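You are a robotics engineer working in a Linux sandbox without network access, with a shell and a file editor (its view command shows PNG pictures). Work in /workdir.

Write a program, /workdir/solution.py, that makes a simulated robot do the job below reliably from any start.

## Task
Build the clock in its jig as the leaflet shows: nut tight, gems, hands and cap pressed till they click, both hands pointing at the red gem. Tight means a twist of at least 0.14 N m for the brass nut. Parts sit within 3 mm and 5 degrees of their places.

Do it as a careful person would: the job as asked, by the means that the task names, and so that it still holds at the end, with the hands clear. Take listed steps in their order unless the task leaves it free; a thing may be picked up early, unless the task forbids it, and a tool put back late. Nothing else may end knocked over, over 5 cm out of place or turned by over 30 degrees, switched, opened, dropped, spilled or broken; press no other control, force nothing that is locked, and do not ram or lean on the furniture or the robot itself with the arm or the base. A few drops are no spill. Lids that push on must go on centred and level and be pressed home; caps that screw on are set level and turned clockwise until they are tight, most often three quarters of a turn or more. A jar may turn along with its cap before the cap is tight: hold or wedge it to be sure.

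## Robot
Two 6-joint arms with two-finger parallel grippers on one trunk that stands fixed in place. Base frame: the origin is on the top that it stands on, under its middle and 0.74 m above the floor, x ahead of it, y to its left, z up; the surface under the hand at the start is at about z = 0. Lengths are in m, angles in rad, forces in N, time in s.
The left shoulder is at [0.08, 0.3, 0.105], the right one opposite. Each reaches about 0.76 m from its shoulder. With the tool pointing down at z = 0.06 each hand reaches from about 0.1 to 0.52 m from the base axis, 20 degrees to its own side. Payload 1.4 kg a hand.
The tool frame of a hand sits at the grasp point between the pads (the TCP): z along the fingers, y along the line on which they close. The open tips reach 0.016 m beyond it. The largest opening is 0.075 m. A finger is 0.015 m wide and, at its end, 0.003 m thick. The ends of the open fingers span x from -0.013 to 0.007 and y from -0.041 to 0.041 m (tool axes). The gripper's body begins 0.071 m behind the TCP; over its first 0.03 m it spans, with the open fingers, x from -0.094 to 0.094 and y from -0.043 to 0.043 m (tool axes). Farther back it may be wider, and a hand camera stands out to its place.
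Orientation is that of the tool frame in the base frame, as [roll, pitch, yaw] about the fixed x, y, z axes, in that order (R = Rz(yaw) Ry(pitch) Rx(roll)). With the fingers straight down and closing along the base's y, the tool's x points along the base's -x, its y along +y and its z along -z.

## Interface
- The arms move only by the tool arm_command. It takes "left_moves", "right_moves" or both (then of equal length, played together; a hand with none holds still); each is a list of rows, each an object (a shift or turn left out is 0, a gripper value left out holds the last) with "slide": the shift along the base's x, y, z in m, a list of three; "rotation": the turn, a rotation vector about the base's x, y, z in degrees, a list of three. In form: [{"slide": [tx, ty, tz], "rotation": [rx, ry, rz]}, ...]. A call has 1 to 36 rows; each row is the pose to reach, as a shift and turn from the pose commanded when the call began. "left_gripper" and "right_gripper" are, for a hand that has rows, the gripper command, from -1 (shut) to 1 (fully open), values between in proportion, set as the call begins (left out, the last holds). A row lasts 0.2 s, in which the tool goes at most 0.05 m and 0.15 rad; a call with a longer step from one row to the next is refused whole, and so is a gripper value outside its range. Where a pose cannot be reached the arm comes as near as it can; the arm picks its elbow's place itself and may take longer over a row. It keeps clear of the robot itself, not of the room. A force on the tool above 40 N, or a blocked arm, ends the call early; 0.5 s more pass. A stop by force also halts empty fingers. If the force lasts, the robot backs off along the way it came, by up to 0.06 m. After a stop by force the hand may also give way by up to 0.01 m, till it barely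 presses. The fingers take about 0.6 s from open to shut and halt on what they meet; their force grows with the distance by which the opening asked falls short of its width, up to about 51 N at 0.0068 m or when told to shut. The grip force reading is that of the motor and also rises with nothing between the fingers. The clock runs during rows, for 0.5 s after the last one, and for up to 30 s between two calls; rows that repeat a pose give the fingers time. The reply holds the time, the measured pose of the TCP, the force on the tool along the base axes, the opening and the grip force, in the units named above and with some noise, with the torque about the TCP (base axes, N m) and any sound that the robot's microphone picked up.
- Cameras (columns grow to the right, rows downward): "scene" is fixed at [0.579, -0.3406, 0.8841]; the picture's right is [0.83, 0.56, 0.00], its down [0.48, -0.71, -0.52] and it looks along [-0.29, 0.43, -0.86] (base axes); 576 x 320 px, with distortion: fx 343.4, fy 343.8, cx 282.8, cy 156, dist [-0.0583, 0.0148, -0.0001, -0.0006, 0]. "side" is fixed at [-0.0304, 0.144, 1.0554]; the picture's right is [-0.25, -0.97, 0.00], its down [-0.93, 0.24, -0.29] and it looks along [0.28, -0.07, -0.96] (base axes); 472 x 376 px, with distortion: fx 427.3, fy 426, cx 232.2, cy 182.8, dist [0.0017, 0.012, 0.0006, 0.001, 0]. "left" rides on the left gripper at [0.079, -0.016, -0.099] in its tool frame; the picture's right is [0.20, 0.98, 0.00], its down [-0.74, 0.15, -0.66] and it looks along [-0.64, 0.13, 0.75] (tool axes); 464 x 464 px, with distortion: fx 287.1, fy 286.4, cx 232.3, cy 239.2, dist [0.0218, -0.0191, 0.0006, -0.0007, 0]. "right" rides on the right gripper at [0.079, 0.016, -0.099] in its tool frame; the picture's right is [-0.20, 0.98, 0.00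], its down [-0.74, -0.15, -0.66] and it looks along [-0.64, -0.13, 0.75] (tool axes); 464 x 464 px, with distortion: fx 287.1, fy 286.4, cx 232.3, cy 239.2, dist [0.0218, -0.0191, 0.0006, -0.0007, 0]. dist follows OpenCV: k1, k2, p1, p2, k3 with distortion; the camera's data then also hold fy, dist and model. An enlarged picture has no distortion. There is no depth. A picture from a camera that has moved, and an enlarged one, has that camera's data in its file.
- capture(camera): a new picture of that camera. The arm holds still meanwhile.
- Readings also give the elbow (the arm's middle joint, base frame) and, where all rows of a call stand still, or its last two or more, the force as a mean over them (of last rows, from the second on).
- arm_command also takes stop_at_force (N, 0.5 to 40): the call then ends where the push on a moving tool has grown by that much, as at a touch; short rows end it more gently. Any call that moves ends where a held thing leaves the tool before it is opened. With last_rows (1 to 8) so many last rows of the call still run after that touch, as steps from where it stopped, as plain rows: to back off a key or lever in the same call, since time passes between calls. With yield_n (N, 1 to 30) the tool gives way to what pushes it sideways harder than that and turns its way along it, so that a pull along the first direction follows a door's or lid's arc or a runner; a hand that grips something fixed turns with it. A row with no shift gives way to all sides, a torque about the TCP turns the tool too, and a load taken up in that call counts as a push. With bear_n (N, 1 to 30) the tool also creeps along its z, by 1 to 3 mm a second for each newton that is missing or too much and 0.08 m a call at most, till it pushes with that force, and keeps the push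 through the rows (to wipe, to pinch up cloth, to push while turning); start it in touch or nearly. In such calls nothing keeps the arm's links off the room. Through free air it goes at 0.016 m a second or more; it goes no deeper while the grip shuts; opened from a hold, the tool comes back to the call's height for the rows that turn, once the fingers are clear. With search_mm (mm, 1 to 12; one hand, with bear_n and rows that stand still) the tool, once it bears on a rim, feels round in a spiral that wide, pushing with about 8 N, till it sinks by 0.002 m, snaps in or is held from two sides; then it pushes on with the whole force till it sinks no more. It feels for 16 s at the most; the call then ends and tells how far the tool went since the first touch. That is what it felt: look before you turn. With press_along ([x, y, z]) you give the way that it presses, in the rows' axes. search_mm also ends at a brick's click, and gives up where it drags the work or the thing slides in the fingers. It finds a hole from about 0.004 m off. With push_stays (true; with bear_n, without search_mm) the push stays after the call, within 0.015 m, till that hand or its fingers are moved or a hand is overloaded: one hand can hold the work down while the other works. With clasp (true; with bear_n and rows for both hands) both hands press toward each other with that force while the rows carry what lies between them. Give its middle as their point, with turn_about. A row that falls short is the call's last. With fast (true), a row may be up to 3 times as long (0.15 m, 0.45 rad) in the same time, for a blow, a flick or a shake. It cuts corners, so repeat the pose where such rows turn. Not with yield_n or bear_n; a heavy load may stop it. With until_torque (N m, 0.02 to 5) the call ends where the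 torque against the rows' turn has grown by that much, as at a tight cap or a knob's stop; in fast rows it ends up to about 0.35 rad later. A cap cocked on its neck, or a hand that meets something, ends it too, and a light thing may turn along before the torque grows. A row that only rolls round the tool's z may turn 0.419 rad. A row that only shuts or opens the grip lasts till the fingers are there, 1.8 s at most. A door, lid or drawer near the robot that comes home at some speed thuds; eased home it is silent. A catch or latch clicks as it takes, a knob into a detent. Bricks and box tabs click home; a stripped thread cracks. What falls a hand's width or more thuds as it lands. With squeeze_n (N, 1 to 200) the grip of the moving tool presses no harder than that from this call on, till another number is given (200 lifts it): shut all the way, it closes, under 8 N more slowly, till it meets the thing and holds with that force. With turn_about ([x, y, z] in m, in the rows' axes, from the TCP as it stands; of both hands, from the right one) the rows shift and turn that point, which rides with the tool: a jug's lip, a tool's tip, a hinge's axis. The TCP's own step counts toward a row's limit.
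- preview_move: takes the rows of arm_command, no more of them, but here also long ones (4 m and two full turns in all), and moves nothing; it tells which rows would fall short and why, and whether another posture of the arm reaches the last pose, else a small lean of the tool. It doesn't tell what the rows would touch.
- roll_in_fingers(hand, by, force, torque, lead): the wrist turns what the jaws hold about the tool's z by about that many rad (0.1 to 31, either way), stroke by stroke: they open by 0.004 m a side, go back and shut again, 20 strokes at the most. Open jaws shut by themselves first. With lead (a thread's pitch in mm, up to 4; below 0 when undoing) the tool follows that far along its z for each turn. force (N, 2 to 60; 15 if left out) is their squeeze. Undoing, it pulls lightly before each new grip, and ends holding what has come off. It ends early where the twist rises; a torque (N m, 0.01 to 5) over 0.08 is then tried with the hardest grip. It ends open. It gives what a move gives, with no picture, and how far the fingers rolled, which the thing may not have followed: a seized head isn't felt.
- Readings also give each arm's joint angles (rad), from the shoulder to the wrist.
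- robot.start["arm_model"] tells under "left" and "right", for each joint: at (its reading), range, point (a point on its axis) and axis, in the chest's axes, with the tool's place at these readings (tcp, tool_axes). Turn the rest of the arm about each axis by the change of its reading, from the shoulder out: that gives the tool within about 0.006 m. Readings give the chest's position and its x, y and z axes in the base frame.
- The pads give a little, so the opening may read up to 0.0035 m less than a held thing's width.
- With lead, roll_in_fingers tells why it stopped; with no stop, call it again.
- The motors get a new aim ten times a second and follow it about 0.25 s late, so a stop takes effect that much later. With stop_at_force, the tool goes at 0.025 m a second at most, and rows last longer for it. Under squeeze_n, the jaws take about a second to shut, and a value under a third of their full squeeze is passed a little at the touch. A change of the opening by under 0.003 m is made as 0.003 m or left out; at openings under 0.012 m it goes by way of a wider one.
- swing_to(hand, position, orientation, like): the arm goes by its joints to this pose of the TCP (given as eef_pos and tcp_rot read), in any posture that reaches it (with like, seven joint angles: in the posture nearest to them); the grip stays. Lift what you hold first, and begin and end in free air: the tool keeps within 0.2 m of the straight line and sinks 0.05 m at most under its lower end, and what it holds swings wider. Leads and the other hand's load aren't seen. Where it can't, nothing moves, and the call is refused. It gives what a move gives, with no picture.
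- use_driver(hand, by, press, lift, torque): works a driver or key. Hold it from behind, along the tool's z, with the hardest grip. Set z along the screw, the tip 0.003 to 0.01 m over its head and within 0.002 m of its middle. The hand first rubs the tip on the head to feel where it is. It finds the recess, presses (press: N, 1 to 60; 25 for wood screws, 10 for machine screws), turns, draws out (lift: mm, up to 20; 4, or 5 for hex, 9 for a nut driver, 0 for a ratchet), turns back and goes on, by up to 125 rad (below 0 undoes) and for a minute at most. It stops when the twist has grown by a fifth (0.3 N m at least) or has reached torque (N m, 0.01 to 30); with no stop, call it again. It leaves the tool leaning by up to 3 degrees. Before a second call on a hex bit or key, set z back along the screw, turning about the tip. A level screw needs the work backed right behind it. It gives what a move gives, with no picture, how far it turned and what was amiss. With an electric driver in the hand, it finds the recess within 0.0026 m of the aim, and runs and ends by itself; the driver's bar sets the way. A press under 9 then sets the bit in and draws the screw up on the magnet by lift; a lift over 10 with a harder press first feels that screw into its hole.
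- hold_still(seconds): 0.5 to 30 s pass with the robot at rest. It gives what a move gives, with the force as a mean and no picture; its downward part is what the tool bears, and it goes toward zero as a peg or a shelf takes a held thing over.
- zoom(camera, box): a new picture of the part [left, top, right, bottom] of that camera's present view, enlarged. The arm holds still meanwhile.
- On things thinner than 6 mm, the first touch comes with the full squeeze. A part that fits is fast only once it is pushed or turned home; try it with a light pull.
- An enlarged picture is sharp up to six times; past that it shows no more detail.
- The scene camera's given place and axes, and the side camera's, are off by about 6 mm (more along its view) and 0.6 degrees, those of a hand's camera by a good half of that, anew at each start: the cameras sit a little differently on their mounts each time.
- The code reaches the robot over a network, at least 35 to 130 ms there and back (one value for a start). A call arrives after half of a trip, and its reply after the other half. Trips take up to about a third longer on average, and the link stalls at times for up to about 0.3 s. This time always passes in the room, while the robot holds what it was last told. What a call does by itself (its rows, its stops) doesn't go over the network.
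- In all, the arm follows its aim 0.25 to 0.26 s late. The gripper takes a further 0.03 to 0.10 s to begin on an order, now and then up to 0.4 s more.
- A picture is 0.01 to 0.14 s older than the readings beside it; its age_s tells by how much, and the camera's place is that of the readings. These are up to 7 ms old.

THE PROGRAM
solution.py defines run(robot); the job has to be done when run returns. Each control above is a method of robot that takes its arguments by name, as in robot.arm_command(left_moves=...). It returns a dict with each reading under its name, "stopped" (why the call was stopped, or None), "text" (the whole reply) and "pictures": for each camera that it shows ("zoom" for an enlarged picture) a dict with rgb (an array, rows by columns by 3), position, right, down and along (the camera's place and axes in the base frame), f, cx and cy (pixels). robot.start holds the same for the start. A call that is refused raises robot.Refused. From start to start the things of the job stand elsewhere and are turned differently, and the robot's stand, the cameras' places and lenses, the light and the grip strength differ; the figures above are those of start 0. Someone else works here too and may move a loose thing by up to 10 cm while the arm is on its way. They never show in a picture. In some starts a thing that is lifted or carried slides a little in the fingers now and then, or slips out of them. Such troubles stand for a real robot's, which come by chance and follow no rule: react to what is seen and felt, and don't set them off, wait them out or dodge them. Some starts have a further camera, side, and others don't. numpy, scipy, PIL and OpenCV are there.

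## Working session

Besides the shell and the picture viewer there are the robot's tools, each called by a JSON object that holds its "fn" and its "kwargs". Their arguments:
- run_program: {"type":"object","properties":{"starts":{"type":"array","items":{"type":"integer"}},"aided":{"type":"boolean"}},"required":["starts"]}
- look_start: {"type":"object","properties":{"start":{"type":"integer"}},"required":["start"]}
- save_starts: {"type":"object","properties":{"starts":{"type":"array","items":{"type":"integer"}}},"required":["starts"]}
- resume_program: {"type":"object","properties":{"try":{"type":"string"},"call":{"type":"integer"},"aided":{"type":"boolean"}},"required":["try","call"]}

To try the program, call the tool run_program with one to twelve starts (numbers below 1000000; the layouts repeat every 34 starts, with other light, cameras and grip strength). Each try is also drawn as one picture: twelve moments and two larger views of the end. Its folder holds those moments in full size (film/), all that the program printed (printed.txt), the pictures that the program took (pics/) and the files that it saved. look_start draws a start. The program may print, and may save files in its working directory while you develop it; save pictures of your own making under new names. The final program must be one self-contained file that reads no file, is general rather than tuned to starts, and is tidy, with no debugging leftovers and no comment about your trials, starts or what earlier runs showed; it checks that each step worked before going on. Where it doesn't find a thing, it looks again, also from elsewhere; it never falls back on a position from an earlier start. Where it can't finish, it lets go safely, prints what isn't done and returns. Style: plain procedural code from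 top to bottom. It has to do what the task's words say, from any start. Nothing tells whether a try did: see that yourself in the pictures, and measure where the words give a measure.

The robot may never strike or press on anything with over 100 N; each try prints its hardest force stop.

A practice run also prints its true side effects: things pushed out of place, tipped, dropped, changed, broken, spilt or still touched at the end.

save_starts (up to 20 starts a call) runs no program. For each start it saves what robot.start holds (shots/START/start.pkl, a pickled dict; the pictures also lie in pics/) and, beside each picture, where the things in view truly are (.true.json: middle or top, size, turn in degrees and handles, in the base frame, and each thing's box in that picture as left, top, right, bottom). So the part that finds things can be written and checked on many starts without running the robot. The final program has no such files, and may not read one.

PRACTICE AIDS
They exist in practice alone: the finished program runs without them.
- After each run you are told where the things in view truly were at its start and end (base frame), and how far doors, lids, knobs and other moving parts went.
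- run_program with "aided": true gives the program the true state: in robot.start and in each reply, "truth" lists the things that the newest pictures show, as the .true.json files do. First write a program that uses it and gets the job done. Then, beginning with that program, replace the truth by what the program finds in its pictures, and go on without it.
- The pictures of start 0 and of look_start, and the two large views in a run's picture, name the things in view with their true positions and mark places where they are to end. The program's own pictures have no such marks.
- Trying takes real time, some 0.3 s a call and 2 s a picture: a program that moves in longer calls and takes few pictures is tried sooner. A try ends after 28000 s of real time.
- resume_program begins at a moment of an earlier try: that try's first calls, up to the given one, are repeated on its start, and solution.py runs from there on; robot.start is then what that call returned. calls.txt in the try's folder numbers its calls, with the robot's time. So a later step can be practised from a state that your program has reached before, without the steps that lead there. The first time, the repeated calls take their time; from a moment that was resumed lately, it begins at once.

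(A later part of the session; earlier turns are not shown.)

```bash
cd /workdir && cat src/90_job.py src/80_nut.py
```

```text
# ---------------------------------------------------------------- the job

GEM_HOURS = {"red gem": (12,), "blue gem": (3, 6, 9), "green gem": (1, 4, 7, 10), "pink gem": (2, 5, 8, 11)}
JOB = ["movement", "rubber washer", "dial", "steel washer", "nut",
       *[kind for kind, hours in GEM_HOURS.items() for _ in hours], "hour hand", "minute hand", "cap"]
# On what a part goes, how it is lowered and checked, and in mm: how high its seat is on that, how far over the seat it enters, and is let go.
SEATS = {
    "movement": ("base", lower_movement, movement_is_in, 20, 20, 0),
    "rubber washer": ("base", lower_washer, washer_is_down, 36, 39, 21),
    "steel washer": ("dial", lower_washer, washer_is_down, 4, 31, 13),
    "nut": ("dial", lower_nut, nut_is_on, 6, 29, 6),
    **dict.fromkeys(GEM_HOURS, ("dial", press_in, has_clicked, 4, 4, 0)),
    "hour hand": ("dial", press_in, points_at_twelve, 14, 20.5, 0),
    "minute hand": ("dial", press_in, points_at_twelve, 22, 12.5, 0),
    "cap": ("dial", press_in, has_clicked, 30, 4.5, 0),
}


def step_for(kind):
    host, lower, is_home, height, entry, drop = SEATS[kind]
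    places = [turn(-UP * hour * np.pi / 6) @ [GEM_RING, 0, 0] for hour in GEM_HOURS[kind]] if kind in GEM_HOURS else [np.zeros(3)]
    seats = [level(place + height * MM * UP) for place in places]
    taken = [thing.T[:3, 3] for thing in all_of(kind) if thing.fixed]
    seats = [seat for seat in seats if all(np.linalg.norm((the(host).T @ seat)[:3, 3] - place) > 0.01 for place in taken)]
    return Record(host=the(host), seats=seats, entry=entry * MM, drop=drop * MM, lower=lower, is_home=is_home)


def do(item):
    if item == "dial":
        fit_dial()
    else:
        install(item, step_for(item))
    if item == "nut":
        checkpoint("nut on")
        tighten_nut()


def clear_hands():
    """Lays down what is still held, at the last try right where the hand is, and takes both hands away from the clock."""
    for hand in sorted(HANDS, key=lambda hand: (holding[hand] is None, hand == "left")):
        for tries_left in (2, 1, 0):
            try:
                if holding[hand] and not tries_left:
                    press(hand, 2, rows=30)
                    let_go(holding[hand], HOVER)
                if tool(hand)[2, 3] < 0.1:
                    rise(hand, 0.04)
                if holding[hand] and still_held(holding[hand]):
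                    lay_down(holding[hand])
                park(hand)
                break
            except Trouble as trouble:
                print(f"{hand} hand: {trouble}")


def run(given):
    global robot
    robot = given
    take_readings(robot.start)
    left_to_do = list(JOB)
    try:
        survey()
        checkpoint("survey")
        while left_to_do:
            do(left_to_do[0])
            checkpoint(left_to_do[0])
            left_to_do.pop(0)
    except Exception as trouble:  # whatever has gone wrong, the hands are still to be cleared
        print(f"Stopped: {trouble}.")
        log("STOPPED", trouble)
    clear_hands()
    print("Not done: " + ", ".join(flaws + left_to_do) if flaws + left_to_do else "The clock is built.")


# ---------------------------------------------------------------- the nut

NUT_GAP, TIPS_OVER_DIAL = 0.036, 5.5 * MM
SNUG, TIGHT = 0.1, 0.21  # N m


def over_nut(angle, height=0.0):
    axis = placed(the("dial").T, [0, 0, 0.02 + TIPS_OVER_DIAL + height])
    return pose(hand_turn(bearing_of("left", axis) + angle * DEG), axis)


def wrist_angle():
    return wrap(yaw_of(inverse(over_nut(0)) @ tool("left"))) / -DEG


def twist_at(angle):
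    """Turns the wrist on to this angle. Returns the torque that works against it once it is at rest."""
    follow("left", [over_nut(angle)])
    return -read_pose["left"][:3, 2] @ reading["left_wrist_torque"]


def come_round_nut():
    """Takes the open fingers down round the nut. They feel for the dial's height, so as not to grip the washer as well."""
    reach_for("left", over_nut(0, 0.035))
    check_host("left", the("dial"))
    settle("left", over_nut(0, 0.022), 1.5 * MM, 4 * MM)
    follow("left", [over_nut(0)], 0.008)
    press("left", 3)
    log("felt dial", (over_nut(0, -TIPS_OVER_DIAL) - tool("left"))[:3, 3] / MM, reading["left_contact_force"])
    trim["left"] += np.clip((over_nut(0, -TIPS_OVER_DIAL) - tool("left"))[2, 3], -4 * MM, 4 * MM)
    rise("left", 0.012)


def wind_back():
    """Turns the open fingers back to where a stroke begins."""
    follow("left", [over_nut(a) for a in np.linspace(wrist_angle(), 105, 2 + int(abs(105 - wrist_angle()) / 20))], fast=True)
    settle("left", over_nut(105), 1.5 * MM, 1.2 * MM)


def grip_nut(squeeze):
    set_gap("left", 0.0, squeeze)
    log("nut grip", gap_of("left") / MM, (tool("left") - over_nut(0))[:3, 3] / MM)
    if not -4 * MM < gap_of("left") - width_of("nut") < 2 * MM:
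        raise Trouble("the nut is not between the fingers")


def run_down():
    """Turns the nut on by one stroke of the wrist. Returns the degrees turned, and whether it has got snug."""
    wind_back()
    grip_nut(20)
    reply = follow("left", [over_nut(a) for a in range(98, -106, -7)], until_torque=SNUG)
    turned = 105 - wrist_angle()
    log("nut turned", turned, reply["stopped"], reading["left_contact_force"], reading["left_wrist_torque"])
    set_gap("left", NUT_GAP)
    return turned, "torque" in str(reply["stopped"])


def draw_tight():
    """Turns the snug nut on in small steps with the hardest grip. Returns whether it has borne the full twist twice running."""
    wind_back()
    friction = max(np.mean([twist_at(angle) for angle in (98, 94, 90)]), 0.0)
    grip_nut(200)
    twists = [0.0]
    for angle in range(85, -106, -5):
        twists.append(twist_at(angle) - friction)
        if min(twists[-2:]) > TIGHT:
            break
    log("twists", friction, np.array(twists[1:]) * 100)
    set_gap("left", NUT_GAP)
    return min(twists[-2:]) > TIGHT


def tighten_nut():
    """Runs the nut down stroke by stroke, and draws it tight once it is snug."""
    total, in_place = 0.0, False
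    set_gap("left", NUT_GAP)
    for _ in range(22):
        try:
            if not in_place:
                come_round_nut()
            turned, snug = run_down()
            total, in_place = total + turned, True
            if snug and draw_tight() and total > 4 * 360:
                rise("left", 0.04)
                return
        except Trouble as trouble:
            print(f"nut: {trouble}")
            log("TROUBLE", "nut", trouble)
            set_gap("left", NUT_GAP)
            rise("left", 0.035)
            in_place = False
    raise Trouble("the nut does not get tight")
```

```bash
cd /workdir && cat src/60_plan.py src/20_arm.py src/16_parts.py
```

```text
# ---------------------------------------------------------------- choosing grasps

# Width between the pads, and how high over the part's underside the finger tips end, in mm; the squeeze in N.
GRIPS = {"movement": (8, 19, 200), "rubber washer": (23.3, -2.5, 7), "steel washer": (22, -2.5, 20), "nut": (22, 1, 200),
         "hour hand": (14, 3, 200), "minute hand": (14, 2.8, 200), "cap": (13, 2.6, 200), **dict.fromkeys(GEMS, (16, 2.3, 200))}
HOVER, NEAR_BODY = 0.022, 0.22
ON_FLOOR = 3  # mm higher than that for a washer that lies flat: the tips then rest on its floor, and must be level to hold it
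BLADE_IN_SIGHT = {"left": 5, "right": -5}  # degrees from straight ahead at which the camera sees a blade between the fingers

failed_picks = []


def width_of(kind):
    return GRIPS[kind][0] * MM


def hover(kind):
    """How far over its grasp the fingers are clear of the part."""
    return HOVER + 0.018 * (kind == "movement")


def open_gap(kind, spare=9):
    return width_of(kind) + (spare + 5 * (kind == "movement")) * MM


def grasp(kind, azimuth, lean, higher):
    """A pose of the tool in the part's frame."""
    R = hand_turn(azimuth, lean)
    across, depth = 0.0, 3.5 * MM
    if abs(lean) < 38 * DEG:
        across = np.clip(8 * np.sin(lean), -3, 3) * MM
        depth = (waist(kind)[2] - GRIPS[kind][1] * MM - (6.25 * MM - abs(across)) * abs(np.sin(lean))) / np.cos(lean)
    return pose(R, waist(kind) - R @ [0.25 * MM + across, 0, 0.016 - depth + higher])


def strain(hand, T, rise, margin, care=7):
    """How awkward it is to hold T and to rise from it; infinite where the joints have less than margin left.

    care: how much it counts that the arm gets unsteady when it is stretched.
    """
    (q, low), (_, high) = joints_for(hand, T), joints_for(hand, shifted(T, rise * UP))
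    room = min(low, high)
    stretched, cramped = np.linalg.norm((T[:3, 3] - ARM_BASE[hand])[:2]) - 0.44, 0.2 - np.linalg.norm(from_foot(T))
    return np.inf if room < margin else 2 * max(0.3 - room, 0) + 0.06 * abs(q[5]) + 0.15 * abs(q[4]) + care * max(stretched, 0) + 12 * max(cramped, 0)


def ways_to_pick(thing, room, rough):
    """Yields the grasps that can be reached, the easiest first. Rough ones take a tilted part as if it stood upright."""
    kind, T = thing.kind, thing.T
    if kind not in POINTED:
        T = pose(turn(UP * np.arctan2(T[1, 2], T[0, 2])) @ turn([0, tilt_of(T), 0]), T[:3, 3])
    frame = by_waist(kind, np.eye(3), centre(thing) - 3 * MM * UP) if rough else T
    heights = (0, 1, 2, 4, 5) if rough else (-2.5, 0, 1, 2, ON_FLOOR) if "washer" in kind else (0, 1, 2)
    failed = [pick for pick in failed_picks if np.linalg.norm(pick.T[:3, 3] - centre(thing)) < 0.03]
    ways = []
    for azimuth in (-15, -5, 5, 15, 165, 180, 195) if "hand" in kind else range(0, 360, 15):
        for lean in range(-180, 180, 5):
            R = frame[:3, :3] @ hand_turn(azimuth * DEG, lean * DEG)
            if R[2, 2] < -np.cos(41 * DEG) and abs(R[2, 1]) < 0.2:
                G = frame @ grasp(kind, azimuth * DEG, lean * DEG, 0)
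                for hand in HANDS:
                    cost = strain(hand, G, hover(kind), 0.06) + abs(lean) * DEG + 0.3 * tilt_of(-R) + 3 * abs(R[2, 1])
                    cost += 2 * hidden(room.fine, (G @ mount(hand))[:3, 3] + HOVER * UP, centre(thing)[None])[0]
                    if "hand" in kind:
                        cost += abs(lean) * DEG + 1.5 * abs(np.sin((azimuth + BLADE_IN_SIGHT[hand]) * DEG))
                    if np.linalg.norm((tool(hand) - G)[:3, 3]) < 0.05:
                        cost += 0.4 * np.linalg.norm(difference(tool(hand), G)[:3]) - 0.4
                    cost += sum(0.2 + 0.4 * (np.linalg.norm(difference(pick.T, G)[:3]) < 0.5) for pick in failed if pick.hand == hand)
                    ways += [(cost + max(0.4 * higher, 0.1 * higher) + 0.25 * abs(lean) * (higher == ON_FLOOR) + 0.04 * (15 - spare),
                              hand, azimuth, lean, higher, spare) for higher in heights for spare in (15, 9, 6) if cost < np.inf]
    for cost, hand, azimuth, lean, higher, spare in sorted(ways):
        G, gap = frame @ grasp(kind, azimuth * DEG, lean * DEG, higher * MM), open_gap(kind, spare + 2 * rough)
        if fits(room, G, gap):
            yield Record(cost=cost, hand=hand, T=G, gap=gap, inside=inverse(G) @ T, lean=lean * DEG, rough=rough, higher=higher,
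                         key=(hand, lean, azimuth * (rough or kind in POINTED)))


def way_to_set(hand, kind, inside, step, room, margin):
    """The easiest pose of the tool that puts the held part in one of the step's free seats, or None."""
    if tilt_of(-inside) > 38 * DEG:
        return None
    ways = []
    for seat in step.seats:
        for spin in [0] if kind in POINTED else range(0, 360, 10):
            spun = seat @ level((0, 0, 0), spin * DEG)
            T = step.host.T @ spun @ inverse(inside)
            ways.append(Record(cost=strain(hand, T, step.entry + 0.012, margin, 10 if kind in GEMS else 20), seat=seat, spun=spun, T=T))
    for way in sorted(ways, key=lambda way: way.cost):
        if way.cost < np.inf and fits(room, shifted(way.T, (step.drop + 4 * MM) * UP), open_gap(kind)):
            return way
    return None


def free_spots(thing):
    """Free places that both arms reach, each with a cost.

    Gems and the cap go between the holes of the tray if they can. So does the steel washer, which hardly shows on the table.
    """
    def ranked(spots, margin):
        spots = spots[height_at(height_map(all_but(thing), margin), spots) < spots[:, 2] + MM]
        left, right = (np.linalg.norm(spots - ARM_BASE[hand], axis=1) for hand in HANDS)
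        crowded = height_at(height_map(all_but(thing), 0.024), spots) > spots[:, 2] + MM
        chosen = []
        for spot in spots[np.argsort(np.maximum(left, right - 0.04) + np.maximum(0.18 - spots[:, 0], 0) + 0.04 * crowded)]:
            if len(chosen) < 6 and all(np.linalg.norm(spot - rest) > 0.035 for rest in chosen):
                chosen.append(spot)
        return [(0.05 * ((rank - thing.laid) % len(chosen)), spot) for rank, spot in enumerate(chosen)]

    on_table = ranked([0.29, 0.0, 0] + grid([0.15, 0.3, 0], 0.01), 0.04)
    if thing.kind not in TUMBLING + ("steel washer",) or not all_of("tray"):
        return on_table
    spots = [(x * MM, y * MM, 0) for x in (-20, 20) for y in (-40, 0, 40)] if thing.kind in TUMBLING else grid([0.04, 0.06, 0], 0.01)
    return ranked(placed(the("tray").T, spots + TRAY_TOP * UP), 0.012) + [(cost + 6, spot) for cost, spot in on_table[:2]]


def way_to_lay(hand, kind, inside, spots, room, margin, fall=0.0):
    """A pose of the tool that lays the held part down in a way in which it rests, as upright as can be and handy for the left arm.

    fall: how far the part may have to drop where the finger tips meet the floor first.
    """
    ways = []
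    for lean in np.arange(-45, 46, 1.5) * DEG:
        leaned = hand_turn(0, lean) @ inside[:3, :3]
        tilt = tilt_of(leaned)
        unrest = np.abs(tilt - np.array(SMALL[kind] if kind in TUMBLING else [0, 180]) * DEG).min()
        for cost, spot in spots if unrest < (4 if kind in GEMS else 55 if "washer" in kind else 30) * DEG else ():
            for heading in bearing_of(hand, spot) + np.arange(-105, 106, 15) * DEG:
                R = turn(UP * heading) @ leaned
                ahead = yaw_of(R) if kind in POINTED else np.arctan2(-R[1, 2], -R[0, 2])
                unhandy = abs(wrap(ahead - bearing_of("left", spot))) * (0.6 if kind in POINTED else 0.3 * np.sin(tilt))
                ways.append((cost + 2 * tilt + 4 * unrest + 0.3 * abs(lean) + unhandy, spot, R))
    best = None
    for cost, spot, R in sorted(ways, key=lambda way: way[0]):
        if best and cost > best.cost:
            break
        T = by_waist(kind, R, spot * [1, 1, 0] + UP * waist_height(kind, R, spot[2], spot)) @ inverse(inside)
        cost += strain(hand, T, HOVER, margin)
        if cost < (best.cost if best else np.inf) and height_at(room.fine, placed(T @ inside, corners_of(kind))).max() < spot[2] + MM:
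            if fits(room, shifted(T, (fall + (3 if "washer" in kind else 1) * MM) * UP), open_gap(kind)):
                best = Record(cost=cost, T=T)
    return best


def is_allowed(hand, T):
    """Asks whether the robot would let the hand come down to T, where that is near its body."""
    if T[0, 3] > NEAR_BODY:
        return True
    if np.linalg.norm((tool(partner(hand)) - T)[:3, 3]) < 0.1:
        return False
    T = shifted(T, -3 * MM * unit(from_foot(T)))
    steps = [difference(as_read(hand, at), read_pose[hand]) for at in way_to(hand, shifted(T, HOVER * UP), None, 0.3) + [T]]
    for before, step in zip(steps, steps[1:]):
        if np.linalg.norm((step - before)[:3]) > np.pi:  # a turn of more than half a circle has to go on the same way round
            step[:3] -= 2 * np.pi * unit(step[:3])
    answer = call("preview_move", **{hand + "_moves": as_rows(steps)})["text"]
    log("preview", hand, T, answer[:200])
    return "would meet" not in answer and "no clear posture" not in answer


def best_pick(thing, step, room, rough):
    """A grasp that takes the part straight to a seat, else one that lays it down handier, else None."""
    picks, best, endings, asked = [], None, {}, {}

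    def allowed(pick):
        way = (pick.hand, *pick.T[:3, :3].round(2).flat)
        if way not in asked:
            asked[way] = is_allowed(pick.hand, pick.T)
        return asked[way]

    for pick in ways_to_pick(thing, room, rough):
        if best and pick.cost > best.total:
            break
        picks.append(pick)
        if abs(pick.lean) < 33 * DEG and thing.kind != "gem" and not rough:
            if pick.key not in endings:
                endings[pick.key] = way_to_set(pick.hand, thing.kind, pick.inside, step, room, 0.08)
            pick.total, pick.direct = pick.cost + (endings[pick.key].cost if endings[pick.key] else np.inf), True
            if pick.total < (best.total if best else np.inf) and allowed(pick):
                best = pick
    if best and best.total < 1.6:
        return best
    spots, tried = free_spots(thing), set()
    for pick in picks:
        if pick.key not in tried and len(tried) < 8 and allowed(pick):
            tried.add(pick.key)
            laying = way_to_lay(pick.hand, thing.kind, pick.inside, spots, room, 0.06)
            total = 1.0 + rough + 2 * ("washer" in thing.kind) + 0.5 * (pick.cost + laying.cost) if laying else np.inf
            if total < (best.total if best else np.inf):
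                best = Record(**{**vars(pick), "total": total, "direct": False})
    return best


def plan(thing, step):
    """The best grasp, asking less of it and of the room round the hand where there is none."""
    for margin in (10 * MM, 3 * MM):
        room = room_around(all_but(thing), margin)
        pick = best_pick(thing, step, room, False) or thing.kind in TUMBLING and best_pick(thing, step, room, True)
        if pick:
            return pick
    return None


# ---------------------------------------------------------------- the arms

ARM_BASE = {"left": np.array([0.06, 0.3, 0.0]), "right": np.array([0.06, -0.3, 0.0])}
SHOULDER_OUT, SHOULDER_UP = 0.02, 0.105
LINKS, FOREARM_RISE = np.array([0.2640, 0.2522, 0.0740]), 1.8110
WRIST_IN_TOOL = np.array([-0.044, 0.0, -0.1663])
FINGERS_DOWN = np.diag([-1.0, 1.0, -1.0])
JOINT_LOW = np.array([-2.5, -1.536, 0.035, -1.536, -1.536, -2.059])
JOINT_HIGH = np.array([2.5, 2.059, 3.054, 1.536, 1.536, 2.059])
FULL_GAP = 0.075

robot = None
reading = {}
read_pose = {}
arm_error = {hand: np.zeros(12) for hand in HANDS}  # of the six joints, then the turn and shift of the arm's foot
trim = {hand: 0.0 for hand in HANDS}  # how much higher the tool is than that says, where it stands now
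opening = {hand: FULL_GAP for hand in HANDS}
sounds = []


def partner(hand):
    return HANDS[1 - HANDS.index(hand)]


def forward(q):
    """The tool's pose from the arm's foot. q: bearing, shoulder, elbow, wrist pitch, swing, roll."""
    rises = np.array([np.pi / 2 - q[1], FOREARM_RISE - q[1] - q[2], np.pi / 2 - q[1] - q[2] - q[3]])
    out, up = SHOULDER_OUT + LINKS @ np.cos(rises), SHOULDER_UP + LINKS @ np.sin(rises)
    R = turn(UP * q[0]) @ turn([0, q[1] + q[2] + q[3] - np.pi, 0]) @ turn([q[4], 0, 0]) @ turn(UP * q[5]) @ FINGERS_DOWN
    return pose(R, [out * np.cos(q[0]), out * np.sin(q[0]), up] - R @ WRIST_IN_TOOL)


def backward(T):
    """The joint angles for a pose from the arm's foot, and the room left before the elbow is nearly straight."""
    upper, fore, link = LINKS
    wrist = placed(T, WRIST_IN_TOOL)
    bearing = np.arctan2(wrist[1], wrist[0])
    R = turn(-UP * bearing) @ T[:3, :3] @ FINGERS_DOWN
    pitch, swing, roll = np.arctan2(R[0, 2], R[2, 2]), -np.arcsin(np.clip(R[1, 2], -1, 1)), np.arctan2(R[1, 0], R[1, 1])
    out = np.hypot(wrist[0], wrist[1]) - SHOULDER_OUT + link * np.sin(pitch)
    up = wrist[2] - SHOULDER_UP + link * np.cos(pitch)
    span = np.hypot(out, up)
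    at_shoulder = np.arccos(np.clip((upper ** 2 + span ** 2 - fore ** 2) / (2 * upper * span), -1, 1))
    at_wrist = np.arccos(np.clip((fore ** 2 + span ** 2 - upper ** 2) / (2 * fore * span), -1, 1))
    shoulder = np.pi / 2 - np.arctan2(up, out) - at_shoulder
    elbow = FOREARM_RISE - np.pi / 2 + at_shoulder + at_wrist
    stretch = at_shoulder + at_wrist - 0.3 - 10 * max(span - upper - fore, 0)
    return np.array([bearing, shoulder, elbow, pitch + np.pi - shoulder - elbow, swing, roll]), stretch


def foot_of(hand, error):
    return nudged(pose(None, ARM_BASE[hand]), error[6:])


def pose_at(hand, q):
    """Where the tool truly is when the motors stand at q."""
    return shifted(foot_of(hand, arm_error[hand]) @ forward(q + arm_error[hand][:6]), trim[hand] * UP)


def joints_for(hand, T):
    """The motor angles that put the tool at T, and the room left to their limits (below 0: out of reach)."""
    q, stretch = backward(inverse(foot_of(hand, arm_error[hand])) @ shifted(T, -trim[hand] * UP))
    q -= arm_error[hand][:6]
    return q, min(np.min(q - JOINT_LOW), np.min(JOINT_HIGH - q), stretch)


def motor_angles(hand, read):
    return backward(shifted(read, -ARM_BASE[hand]))[0]


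def as_read(hand, T):
    return shifted(forward(joints_for(hand, T)[0]), ARM_BASE[hand])


def take_readings(reply):
    reading.update({key: value for key, value in reply.items() if key.startswith(HANDS)})
    for hand in HANDS:
        if hand + "_eef_pos" in reply:
            read_pose[hand] = pose(Rotation.from_euler("xyz", reply[hand + "_tcp_rot"]).as_matrix(), reply[hand + "_eef_pos"])


def tool(hand):
    return pose_at(hand, motor_angles(hand, read_pose[hand]))


def hand_turn(heading, lean=0.0, side=0.0):
    """Fingers down with the camera looking along heading, then leaned ahead and aside."""
    return turn(UP * heading) @ turn([side, 0, 0]) @ turn([0, -lean, 0]) @ FINGERS_DOWN


def call(control, **arguments):
    try:
        reply = getattr(robot, control)(**arguments)
    except robot.Refused as refusal:
        raise Trouble(f"{control} was refused: {refusal}")
    take_readings(reply)
    sounds.append(str(reply.get("heard")))
    return reply


def as_rows(steps):
    return [{"rotation": (np.asarray(s[:3]) / DEG).tolist(), "slide": np.asarray(s[3:], float).tolist()} for s in steps]


def command(hand, steps, gap=None, **options):
    """One arm_command. Each step is a turn and a shift from the present pose."""
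    if gap is not None:
        opening[hand] = gap
        options[hand + "_gripper"] = float(np.clip(2 * gap / FULL_GAP - 1, -1, 1))
    reply = call("arm_command", **{hand + "_moves": as_rows(steps)}, **options)
    if reply["stopped"] and not options.keys() & {"bear_n", "until_torque", "stop_at_force"}:
        raise Trouble(reply["stopped"])
    return reply


def between(A, B, stride, twist):
    """Poses on the straight way from A to B, A left out."""
    d = difference(B, A)
    count = int(np.ceil(max(np.linalg.norm(d[3:]) / stride, np.linalg.norm(d[:3]) / twist, 1)))
    return [nudged(A, d * (i + 1) / count) for i in range(count)]


def follow(hand, poses, stride=0.04, rest=2, **options):
    """Takes the tool through these true poses."""
    way = [read_pose[hand]]
    for T in poses:
        way += between(way[-1], as_read(hand, T), stride, 0.38 if options.get("fast") else 0.13)
    way += way[-1:] * rest
    for first in range(0, len(way) - 1, 36):
        reply = command(hand, [difference(T, way[first]) for T in way[first + 1:first + 37]], **options)
        if reply["stopped"]:
            break
    return reply



def gripper_shape(gap):
    """The two finger tips, the two finger roots and the body, in the tool frame."""
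    def section(z, x0, x1, y0, y1):
        return [(x, gap / 2 / MM + y, z) for x in (x0, x1) for y in (y0, y1)]
    knee = section(-11.3, -28, 7, 0.65, 7.7)
    parts = (section(16, -6, 6.5, 0, 3) + knee, knee + section(-58, 7.5, 7.6, 3.9, 27) + section(-35, -53.6, -53, 3.4, 13) + section(-58, -53.6, -53, 3.4, 13))
    return [solid("black", np.array(part) * [1, side, 1]) for part in parts for side in (1, -1)] + [prism(None, oblong(-94, 8, -72, 72), -100, -56)]


def gem_shape(colour):
    return [lathe("brass", (1.3, -4), (2.5, -2), (2.4, 0)), lathe("brass", (7.4, 0), (8, 0.6), (8, 8)),
            lathe(colour, (7.5, 8), (6.5, 10.7), (4, 13.2))]


def hand_shape(colour, bore, *half_blade):
    return [lathe(colour, (7, 0), (7, 8)), prism(colour, [*half_blade, *[(x, -y) for x, y in half_blade]], 1.3, 3.2), spot(None, bore, 8)]


BASE_TOP, TRAY_TOP, BOARD_TOP, POST_TOP, PEDESTAL_TOP = np.array([40, 12, 8, 18, 30]) * MM
GEM_RING, PEG_RADIUS, DIAL_RADIUS = np.array([76, 50, 95]) * MM
TRAY_HOLES = [(x, y, 12) for x in (-40, 0, 40) for y in (-60, -20, 20, 60)]
HALF_POCKET = [(24.5, 27.5), (8, 27.5), (8, 47.7), (-20, 47.7), (-20, 27.5), (-36.6, 27.5)]

SHAPES = {
    "base": [prism("pine", oblong(-94, 94, -94, 94), 4, 14), prism("oak", oblong(-75, 75, -75, 75, 12), 14, 39.3),
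             mark(None, oblong(-75, 75, -75, 75, 12), 40), mark(None, HALF_POCKET + [(x, -y) for x, y in HALF_POCKET[::-1]], 39.5),
             lathe("brass", (2.2, 40), (2.2, 43), (1.2, 44.5), at=(50, 0)),
             *[prism(None, oblong(76, 91.6, -38, 38) @ turn(UP * k * np.pi / 2)[:2, :2], 14, 25) for k in range(4)]],
    "tray": [prism("pine", oblong(-60, 60, -80, 80, 4), 0, 12), *[spot(None, 2.8, z, (x, y)) for x, y, z in TRAY_HOLES]],
    "board": [prism("pine", oblong(-56, 56, -111, 111), 0, 8)],
    "movement": [prism(None, oblong(-36, 24, -27, 27, 2.6), 0, 16), mark("label", oblong(-32.2, -20, -23.1, 23.1), 16.1),
                 lathe("brass", (4, 16), (4, 33), (3, 34)), lathe("steel", (2.5, 34), (2.5, 41.3), (1.8, 42)), lathe("steel", (1.25, 42), (1.25, 54.5))],
    "dial": [lathe(None, (95, 0), (95, 3.8)), mosaic("white", lambda r, a: r < 87.3, 4), mosaic("navy", lambda r, a: r < 64.4, 4),
             mosaic("yellow", lambda r, a: r < 47 + 10.5 * np.abs(np.sin(6 * a)) ** 1.5, 4),
             mosaic("orange", lambda r, a: r < 29.75 + 11.25 * np.abs(np.cos(6 * a)) ** 0.7, 4), mosaic("brown", lambda r, a: r < 19.4, 4)],
    "rubber washer": [lathe("rubber", (12, 0), (12, 4)), spot(None, 4.6, 4)],
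    "steel washer": [lathe(None, (11.1, 0), (11.1, 1.8)), spot("steel", 11.1, 2), spot(None, 4.85, 2)],
    "nut": [lathe("brass", (10.3, 0), (10.9, 0.6), (10.9, 7.4), (10.3, 8)), spot(None, 4.85, 8)],
    "hour hand": hand_shape("black", 3.4, (6, 2.6), (27.7, 5.7), (42.5, 0.1)),
    "minute hand": hand_shape("pale", 1.3, (6, 2.6), (41, 4), (62.5, 0.1)),
    "cap": [lathe("brass", (6.4, 0), (6.4, 8)), spot(None, 6.4, 8), lathe("purple", (5.8, 8), (5, 10.2), (3.1, 12.3))],
    **{colour + " gem": gem_shape(colour) for colour in ("red", "blue", "green", "pink")},
    "gem": gem_shape("jewel"),
    "pedestal": [lathe(None, (46, 0), (46, 30))],
}
```

```bash
cd /workdir && cat lg.sh res.py mk.sh dev.py | head -150; ls runs | grep 056
```

```text
#!/bin/bash
# lg.sh run from to [width]: log lines between two call numbers
awk -v a=$2 -v b=$3 '{n=substr($1,2)+0; if(n>=a&&n<=b) print}' runs/$1/log.txt | grep -v "{.stops so far.: .[^{]*N.}$" | sed "s/; the commanded pose is now the measured one//g; s/, 'stopped in row [0-9]* ([a-z]* hand)': '[^']*'//; s/'press_along': \[0, 0, -1\]//; s/, /,/g" | cut -c1-${4:-170}
# res.py run:call [run:call ...] -> blob.py with the checkpoints, keyed by clock
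from vis import *
import zlib,base64
out={}
for a in sys.argv[1:]:
    run,n=a.split(':'); n=int(n); R=state(run,n)
    for c in R.calls[:n]:
        if isinstance(c[2],dict): take_readings(c[2])
    clock=[c[2]['clock'] for c in R.calls[:n] if isinstance(c[2],dict) and 'clock' in c[2]][-1]
    out[clock]=pickle.loads(pickle.dumps({k:globals()[k] for k in ('things','arm_error','mount_error','mount_given','table_colour','opening','lenses','reading','read_pose','trim','holding','fallen','NAME')}))
    print(a,'-> call',len(open(R.dir+'/calls.txt').readlines())-len(R.calls)+n,clock,[(t.kind,t.fixed) for t in things if t.fixed])
open('blob.py','w').write('BLOB=%r\n'%base64.b64encode(zlib.compress(pickle.dumps(out))))
#!/bin/bash
# mk.sh [experiment]: concatenates the sources into solution.py
cd /workdir
if [ -n "$1" ]; then cat src/*.py dev.py "$@" > solution.py; else cat src/*.py > solution.py; fi
python3 -m py_compile solution.py
import pickle, time, base64, zlib, traceback
LOG=open('log.txt','w'); REC=open('rec.pkl','wb'); CALLS=[0]; T0=time.time(); T1=[]
def fmt(x):
    if isinstance(x,np.ndarray): return np.round(x,1).tolist() if x.ndim==1 else where(x)
    return round(float(x),2) if isinstance(x,(float,np.floating)) else x
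def where(T): return '(%.1f %.1f %.1f y%.1f t%.1f)'%(*T[:3,3]/MM,yaw_of(T)/DEG,tilt_of(T)/DEG)
def log(*a): print('[%d %ds]'%(CALLS[0],time.time()-T0),*[fmt(x) for x in a],file=LOG,flush=True)
def dm(d): return 'r%s s%s'%(np.round(d[:3]/DEG,1).tolist(),np.round(d[3:]/MM,1).tolist())
def slim(r): return {**r,'pictures':{k:{**p,'rgb':None} for k,p in r.get('pictures',{}).items()}}
plain_call=call
def call(control,**a):
    if CALLS[0]==0 and REC.tell()==0: pickle.dump(robot.start,REC)
    CALLS[0]+=1
    if not T1: T1.append(time.time())
    if time.time()-T1[0]>globals().get('LIMIT',5400): log('TIMEOUT'); raise SystemError('out of real time')
    try: r=plain_call(control,**a)
    except Trouble as e:
        pickle.dump((control,a,str(e)),REC); REC.flush(); log('REFUSED',e); raise
    pickle.dump((control,a,slim(r)),REC); REC.flush()
    extra={k:v for k,v in r.items() if 'cx and cy' not in k and not k.startswith(HANDS+('chest',)) and k not in('text','clock','pictures','truth','arm_model','taken','stops so far') and v is not None}
    for k in r:
        if 'out of reach' in k: extra[k[:20]]=str(r[k])[-70:]
    if extra: log('  >',control,{k:v for k,v in a.items() if 'moves' not in k},extra)
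    return r
STATE=('things','fixes','arm_error','mount_error','mount_given','table_colour','opening','lenses','reading','read_pose','trim','holding','fallen','depth_errors','failed_picks','false_sightings','NAME')
NAME={}
def checkpoint(name):
    log('CHECKPOINT',name); NAME['n']=name if name!='resumed' else NAME.get('n'); pickle.dump({k:globals()[k] for k in STATE},open('state_%d.pkl'%CALLS[0],'wb'))
def resume(r):
    global robot
    robot=r; log('start keys',[k for k in r.start if not k.startswith(HANDS)],r.start.get('clock'))
    st=pickle.loads(zlib.decompress(base64.b64decode(BLOB)))
    key=min(st,key=lambda k:abs(k-r.start.get('clock',k))); s=st[key]
    for k,v in s.items(): globals()[k]=v
    take_readings(r.start); checkpoint('resumed')
def go_on(r):
    resume(r); todo=list(JOB); the('base').fixed=True
    for t in things:
        if t.fixed and t.kind in todo: todo.remove(t.kind)
    try:
        if NAME.get('n')=='nut on': tighten_nut(); checkpoint('nut')
        while todo and todo[0] not in globals().get('UNTIL',()):
            if todo[0] not in globals().get('SKIP',()): do(todo[0]); checkpoint(todo[0])
            todo.pop(0)
    except Trouble as e: log('STOPPED',e); print('stopped',e)
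    clear_hands(); print('not done',todo)
plain_run=run
def run(r):
    try: plain_run(r)
    except Exception as e:
        log('CRASH',traceback.format_exc()); print('CRASH',repr(e)[:200],NAME)
056_start174
056_start175
056_start176
056_start177
056_start178
056_start179
056_start180
056_start181
056_start182
056_start183
056_start184
056_start185
```

```bash
cd /workdir && for d in runs/056_start*; do echo $d; grep -h " ring\| onto" $d/log.txt | grep -B1 -A4 " ring " | head -14 | cut -c1-70 | awk '{printf "%s | ", $0} END {print ""}'; done | cut -c1-700
```

```text
runs/056_start174
[86 356s] onto [0.1, 0.1, 42.1] | [87 358s] ring [-1.2, 0.1, 36.1] | [88 359s] ring [1.2, 0.2, 33.1] | [89 361s] ring [0.0, -0.2, 25.5] | [90 362s] ring [0.6, -0.7, 22.1] | [91 363s] ring at [0.4, -0.6, 22.3] 0.6 | [159 473s] onto [0.5, -0.2, 34.2] | [160 474s] ring [-1.2, 1.0, 27.9] | [161 476s] ring [-0.2, -0.3, 25.2] | [162 477s] ring [0.6, -0.2, 19.2] | [163 479s] ring [-0.1, -0.1, 13.3] | [164 479s] ring at [0.0, -0.2, 13.1] 0.5 | [188 508s] onto [1.5, -0.4, 32.7] | [191 512s] onto [-0.4, 1.8, 33.7] | 
runs/056_start175
[107 382s] onto [-1.1, 0.2, 43.0] | [108 384s] ring [0.2, 1.1, 38.0] | [109 386s] ring [0.0, -0.0, 32.1] | [110 388s] ring [-0.1, -0.0, 26.9] | [111 390s] ring [0.1, -0.3, 21.2] | [112 391s] ring at [0.0, -0.2, 21.4] 1.64 | [190 523s] onto [-0.3, 0.6, 32.5] | [191 524s] ring [0.3, -0.3, 29.5] | [192 526s] ring [0.0, 0.1, 24.2] | [193 528s] ring [0.1, 0.8, 20.1] | [194 529s] ring [0.2, -0.0, 12.7] | [195 530s] ring at [0.1, -0.3, 13.2] 0.56 | [222 565s] onto [-0.3, 0.4, 31.5] | [223 566s] ring [0.3, 0.4, 27.7] | 
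runs/056_start176
[90 353s] onto [-0.7, -0.3, 43.6] | [91 355s] ring [-0.2, 0.2, 38.2] | [92 357s] ring [-0.4, -0.4, 32.5] | [93 359s] ring [-0.8, -0.6, 26.2] | [94 361s] ring [-0.0, -0.3, 21.3] | [95 362s] ring at [-0.1, -0.2, 21.4] 1.33 | [157 474s] onto [-0.8, 0.2, 34.1] | [158 476s] ring [-0.3, -0.8, 30.8] | [159 478s] ring [-1.3, -0.4, 24.0] | [160 479s] ring [-0.2, 0.1, 19.5] | [161 481s] ring [0.1, -0.7, 12.7] | [162 482s] ring at [-0.1, -0.4, 13.3] 0.52 | [187 516s] onto [-0.2, -0.2, 31.8] | [188 517s] ring [-0.1, 0.5, 26.7] | 
runs/056_start177
[94 380s] onto [-0.6, 0.1, 40.7] | [95 381s] ring [-0.0, 0.6, 37.2] | [96 383s] ring [-0.3, -0.7, 34.0] | [97 385s] ring [1.1, 0.6, 25.4] | [98 386s] ring [-0.3, -0.5, 21.8] | [99 387s] ring at [-0.3, -0.3, 22.1] 0.76 | [170 513s] onto [0.5, 0.7, 34.7] | [171 515s] ring [0.2, 0.3, 28.4] | [172 517s] ring [0.3, -0.9, 23.7] | [173 519s] ring [-0.5, -0.1, 20.0] | [174 521s] ring [0.8, 0.5, 14.2] | [175 521s] ring at [0.7, 0.3, 14.5] 0.98 | [216 562s] onto [0.3, 0.2, 32.2] | [217 563s] ring [-0.4, 0.0, 25.2] | 
runs/056_start178
[79 297s] onto [0.3, 0.0, 43.1] | [80 300s] ring [-3.4, 1.0, 37.2] | [81 302s] ring [1.1, 0.3, 32.2] | [82 304s] ring [0.2, 0.3, 28.0] | [83 306s] ring [0.3, 0.9, 20.5] | [84 306s] ring at [0.4, 0.8, 21.4] 7.14 | [148 408s] onto [0.1, 0.6, 34.4] | [149 410s] ring [-0.8, -0.1, 26.7] | [150 411s] ring [0.0, 0.1, 25.9] | [151 413s] ring [-0.2, -0.0, 19.1] | [152 415s] ring [-0.2, 0.1, 12.7] | [153 415s] ring at [-0.1, 0.0, 12.7] 0.4 | [176 448s] onto [0.1, -0.1, 32.2] | [177 450s] ring [-0.2, 0.3, 26.9] | 
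runs/056_start179
[106 393s] onto [-0.5, -0.5, 42.5] | [107 394s] ring [-0.7, 0.9, 37.4] | [108 396s] ring [0.5, -0.7, 33.2] | [109 398s] ring [0.1, -0.1, 26.8] | [110 400s] ring [-0.3, 0.9, 22.3] | [111 400s] ring at [0.0, 0.6, 22.0] 0.59 | [192 532s] onto [1.4, 0.8, 38.7] | [195 537s] onto [-2.6, -0.4, 32.1] | [198 542s] onto [-1.5, 0.4, 33.5] | [201 547s] onto [-4.3, -0.9, 32.0] | [204 551s] onto [-0.1, -0.2, 34.7] | [205 553s] ring [0.1, 0.1, 29.1] | [206 555s] ring [0.1, -0.6, 23.5] | [207 557s] ring [1.1, 1.5, 23.0] | 
runs/056_start180
[100 375s] onto [1.3, 0.0, 42.3] | [101 376s] ring [-0.7, 0.1, 36.6] | [102 378s] ring [0.5, 0.3, 31.8] | [103 380s] ring [-0.1, -0.9, 28.2] | [104 381s] ring [-0.0, -0.1, 20.0] | [105 382s] ring at [-0.1, 0.1, 20.3] 0.35 | [167 499s] onto [0.4, 0.3, 33.5] | [168 501s] ring [-0.9, -0.1, 28.1] | [169 503s] ring [0.2, 0.2, 24.4] | [170 505s] ring [0.1, -0.8, 19.9] | [171 507s] ring [0.1, 0.1, 12.7] | [172 507s] ring at [-0.3, 0.3, 13.2] 0.16 | [195 533s] onto [-0.4, -0.5, 32.7] | [196 534s] ring [0.6, -0.9, 28.1] | 
runs/056_start181
[102 328s] onto [-0.6, 1.1, 42.0] | [103 329s] ring [-0.5, 0.2, 38.2] | [104 331s] ring [0.2, 0.9, 33.3] | [105 333s] ring [0.6, -0.5, 26.8] | [106 335s] ring [0.6, 0.2, 20.7] | [107 335s] ring at [0.4, 0.3, 20.9] 0.29 | [165 432s] onto [-1.1, -0.2, 33.8] | [168 436s] onto [-0.1, -0.4, 35.5] | [169 439s] ring [-2.6, 3.2, 29.1] | [170 443s] ring [-1.6, 1.4, 24.9] | 
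runs/056_start182
[98 355s] onto [0.1, 0.3, 41.9] | [99 357s] ring [0.5, -0.7, 37.0] | [100 359s] ring [0.2, 1.2, 31.2] | [101 360s] ring [0.4, 0.1, 27.8] | [102 362s] ring [-0.4, -0.1, 20.4] | [103 362s] ring at [-0.6, 0.1, 20.6] 0.97 | [175 483s] onto [0.2, 0.7, 32.2] | [176 484s] ring [1.0, 0.1, 30.7] | [177 486s] ring [0.0, 0.3, 24.2] | [178 487s] ring [1.7, -0.5, 19.7] | [179 489s] ring [-0.8, 0.8, 13.2] | [180 489s] ring at [-0.6, 0.6, 12.9] 0.65 | [250 590s] onto [-0.6, -0.5, 31.6] | [251 591s] ring [-0.3, 0.7, 29.1] | 
runs/056_start183
[96 347s] onto [-1.1, 0.5, 43.6] | [97 348s] ring [-1.0, 1.9, 36.6] | [98 350s] ring [-0.2, 0.4, 32.4] | [99 351s] ring [-0.3, -0.7, 26.4] | [100 353s] ring [-0.0, -0.2, 20.9] | [101 354s] ring at [-0.1, -0.1, 21.0] 0.76 | [170 473s] onto [-0.6, -1.1, 32.1] | [173 479s] onto [-2.6, 1.6, 34.1] | [176 484s] onto [-4.4, 2.6, 31.3] | [179 489s] onto [-2.8, 1.1, 34.1] | [182 493s] onto [-1.2, 1.4, 34.4] | [183 495s] ring [-0.5, -1.6, 27.8] | [184 497s] ring [1.0, 1.4, 24.1] | [185 498s] ring [-1.2, -0.9, 20.0] | 
runs/056_start184
[124 402s] onto [-1.1, -0.9, 43.3] | [125 404s] ring [0.2, -0.1, 38.4] | [126 406s] ring [-0.1, -0.2, 31.6] | [127 408s] ring [0.1, -0.4, 27.8] | [128 409s] ring [-0.2, -0.2, 20.0] | [129 410s] ring at [-0.2, -0.3, 20.0] 1.33 | [196 528s] onto [-1.3, 1.3, 34.1] | [199 532s] onto [-1.7, 2.3, 33.6] | [202 537s] onto [-2.8, 2.4, 33.5] | [205 541s] onto [-2.4, 3.3, 32.6] | [208 545s] onto [-1.9, 1.6, 33.6] | [209 547s] ring [-0.7, 0.3, 29.1] | [210 548s] ring [0.3, 0.7, 24.3] | [211 550s] ring [0.8, 0.1, 19.2] | 
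runs/056_start185
[79 295s] onto [0.6, -0.8, 42.7] | [80 297s] ring [-3.1, 1.0, 37.5] | [81 299s] ring [-0.2, -0.6, 32.2] | [82 301s] ring [-0.1, 0.6, 27.4] | [83 302s] ring [0.4, -0.1, 20.7] | [84 303s] ring at [0.3, -0.1, 20.8] 1.3 | [158 422s] onto [-0.9, -1.3, 35.6] | [161 427s] onto [-2.9, 2.1, 33.9] | [164 431s] onto [-2.7, 1.6, 34.4] | [167 436s] onto [-1.8, 2.1, 34.8] | [170 440s] onto [-0.5, 0.3, 35.2] | [171 442s] ring [-0.4, 0.8, 29.7] | [172 443s] ring [-0.2, -0.2, 24.0] | [173 445s] ring [0.1, -0.5, 19.3] | 
```

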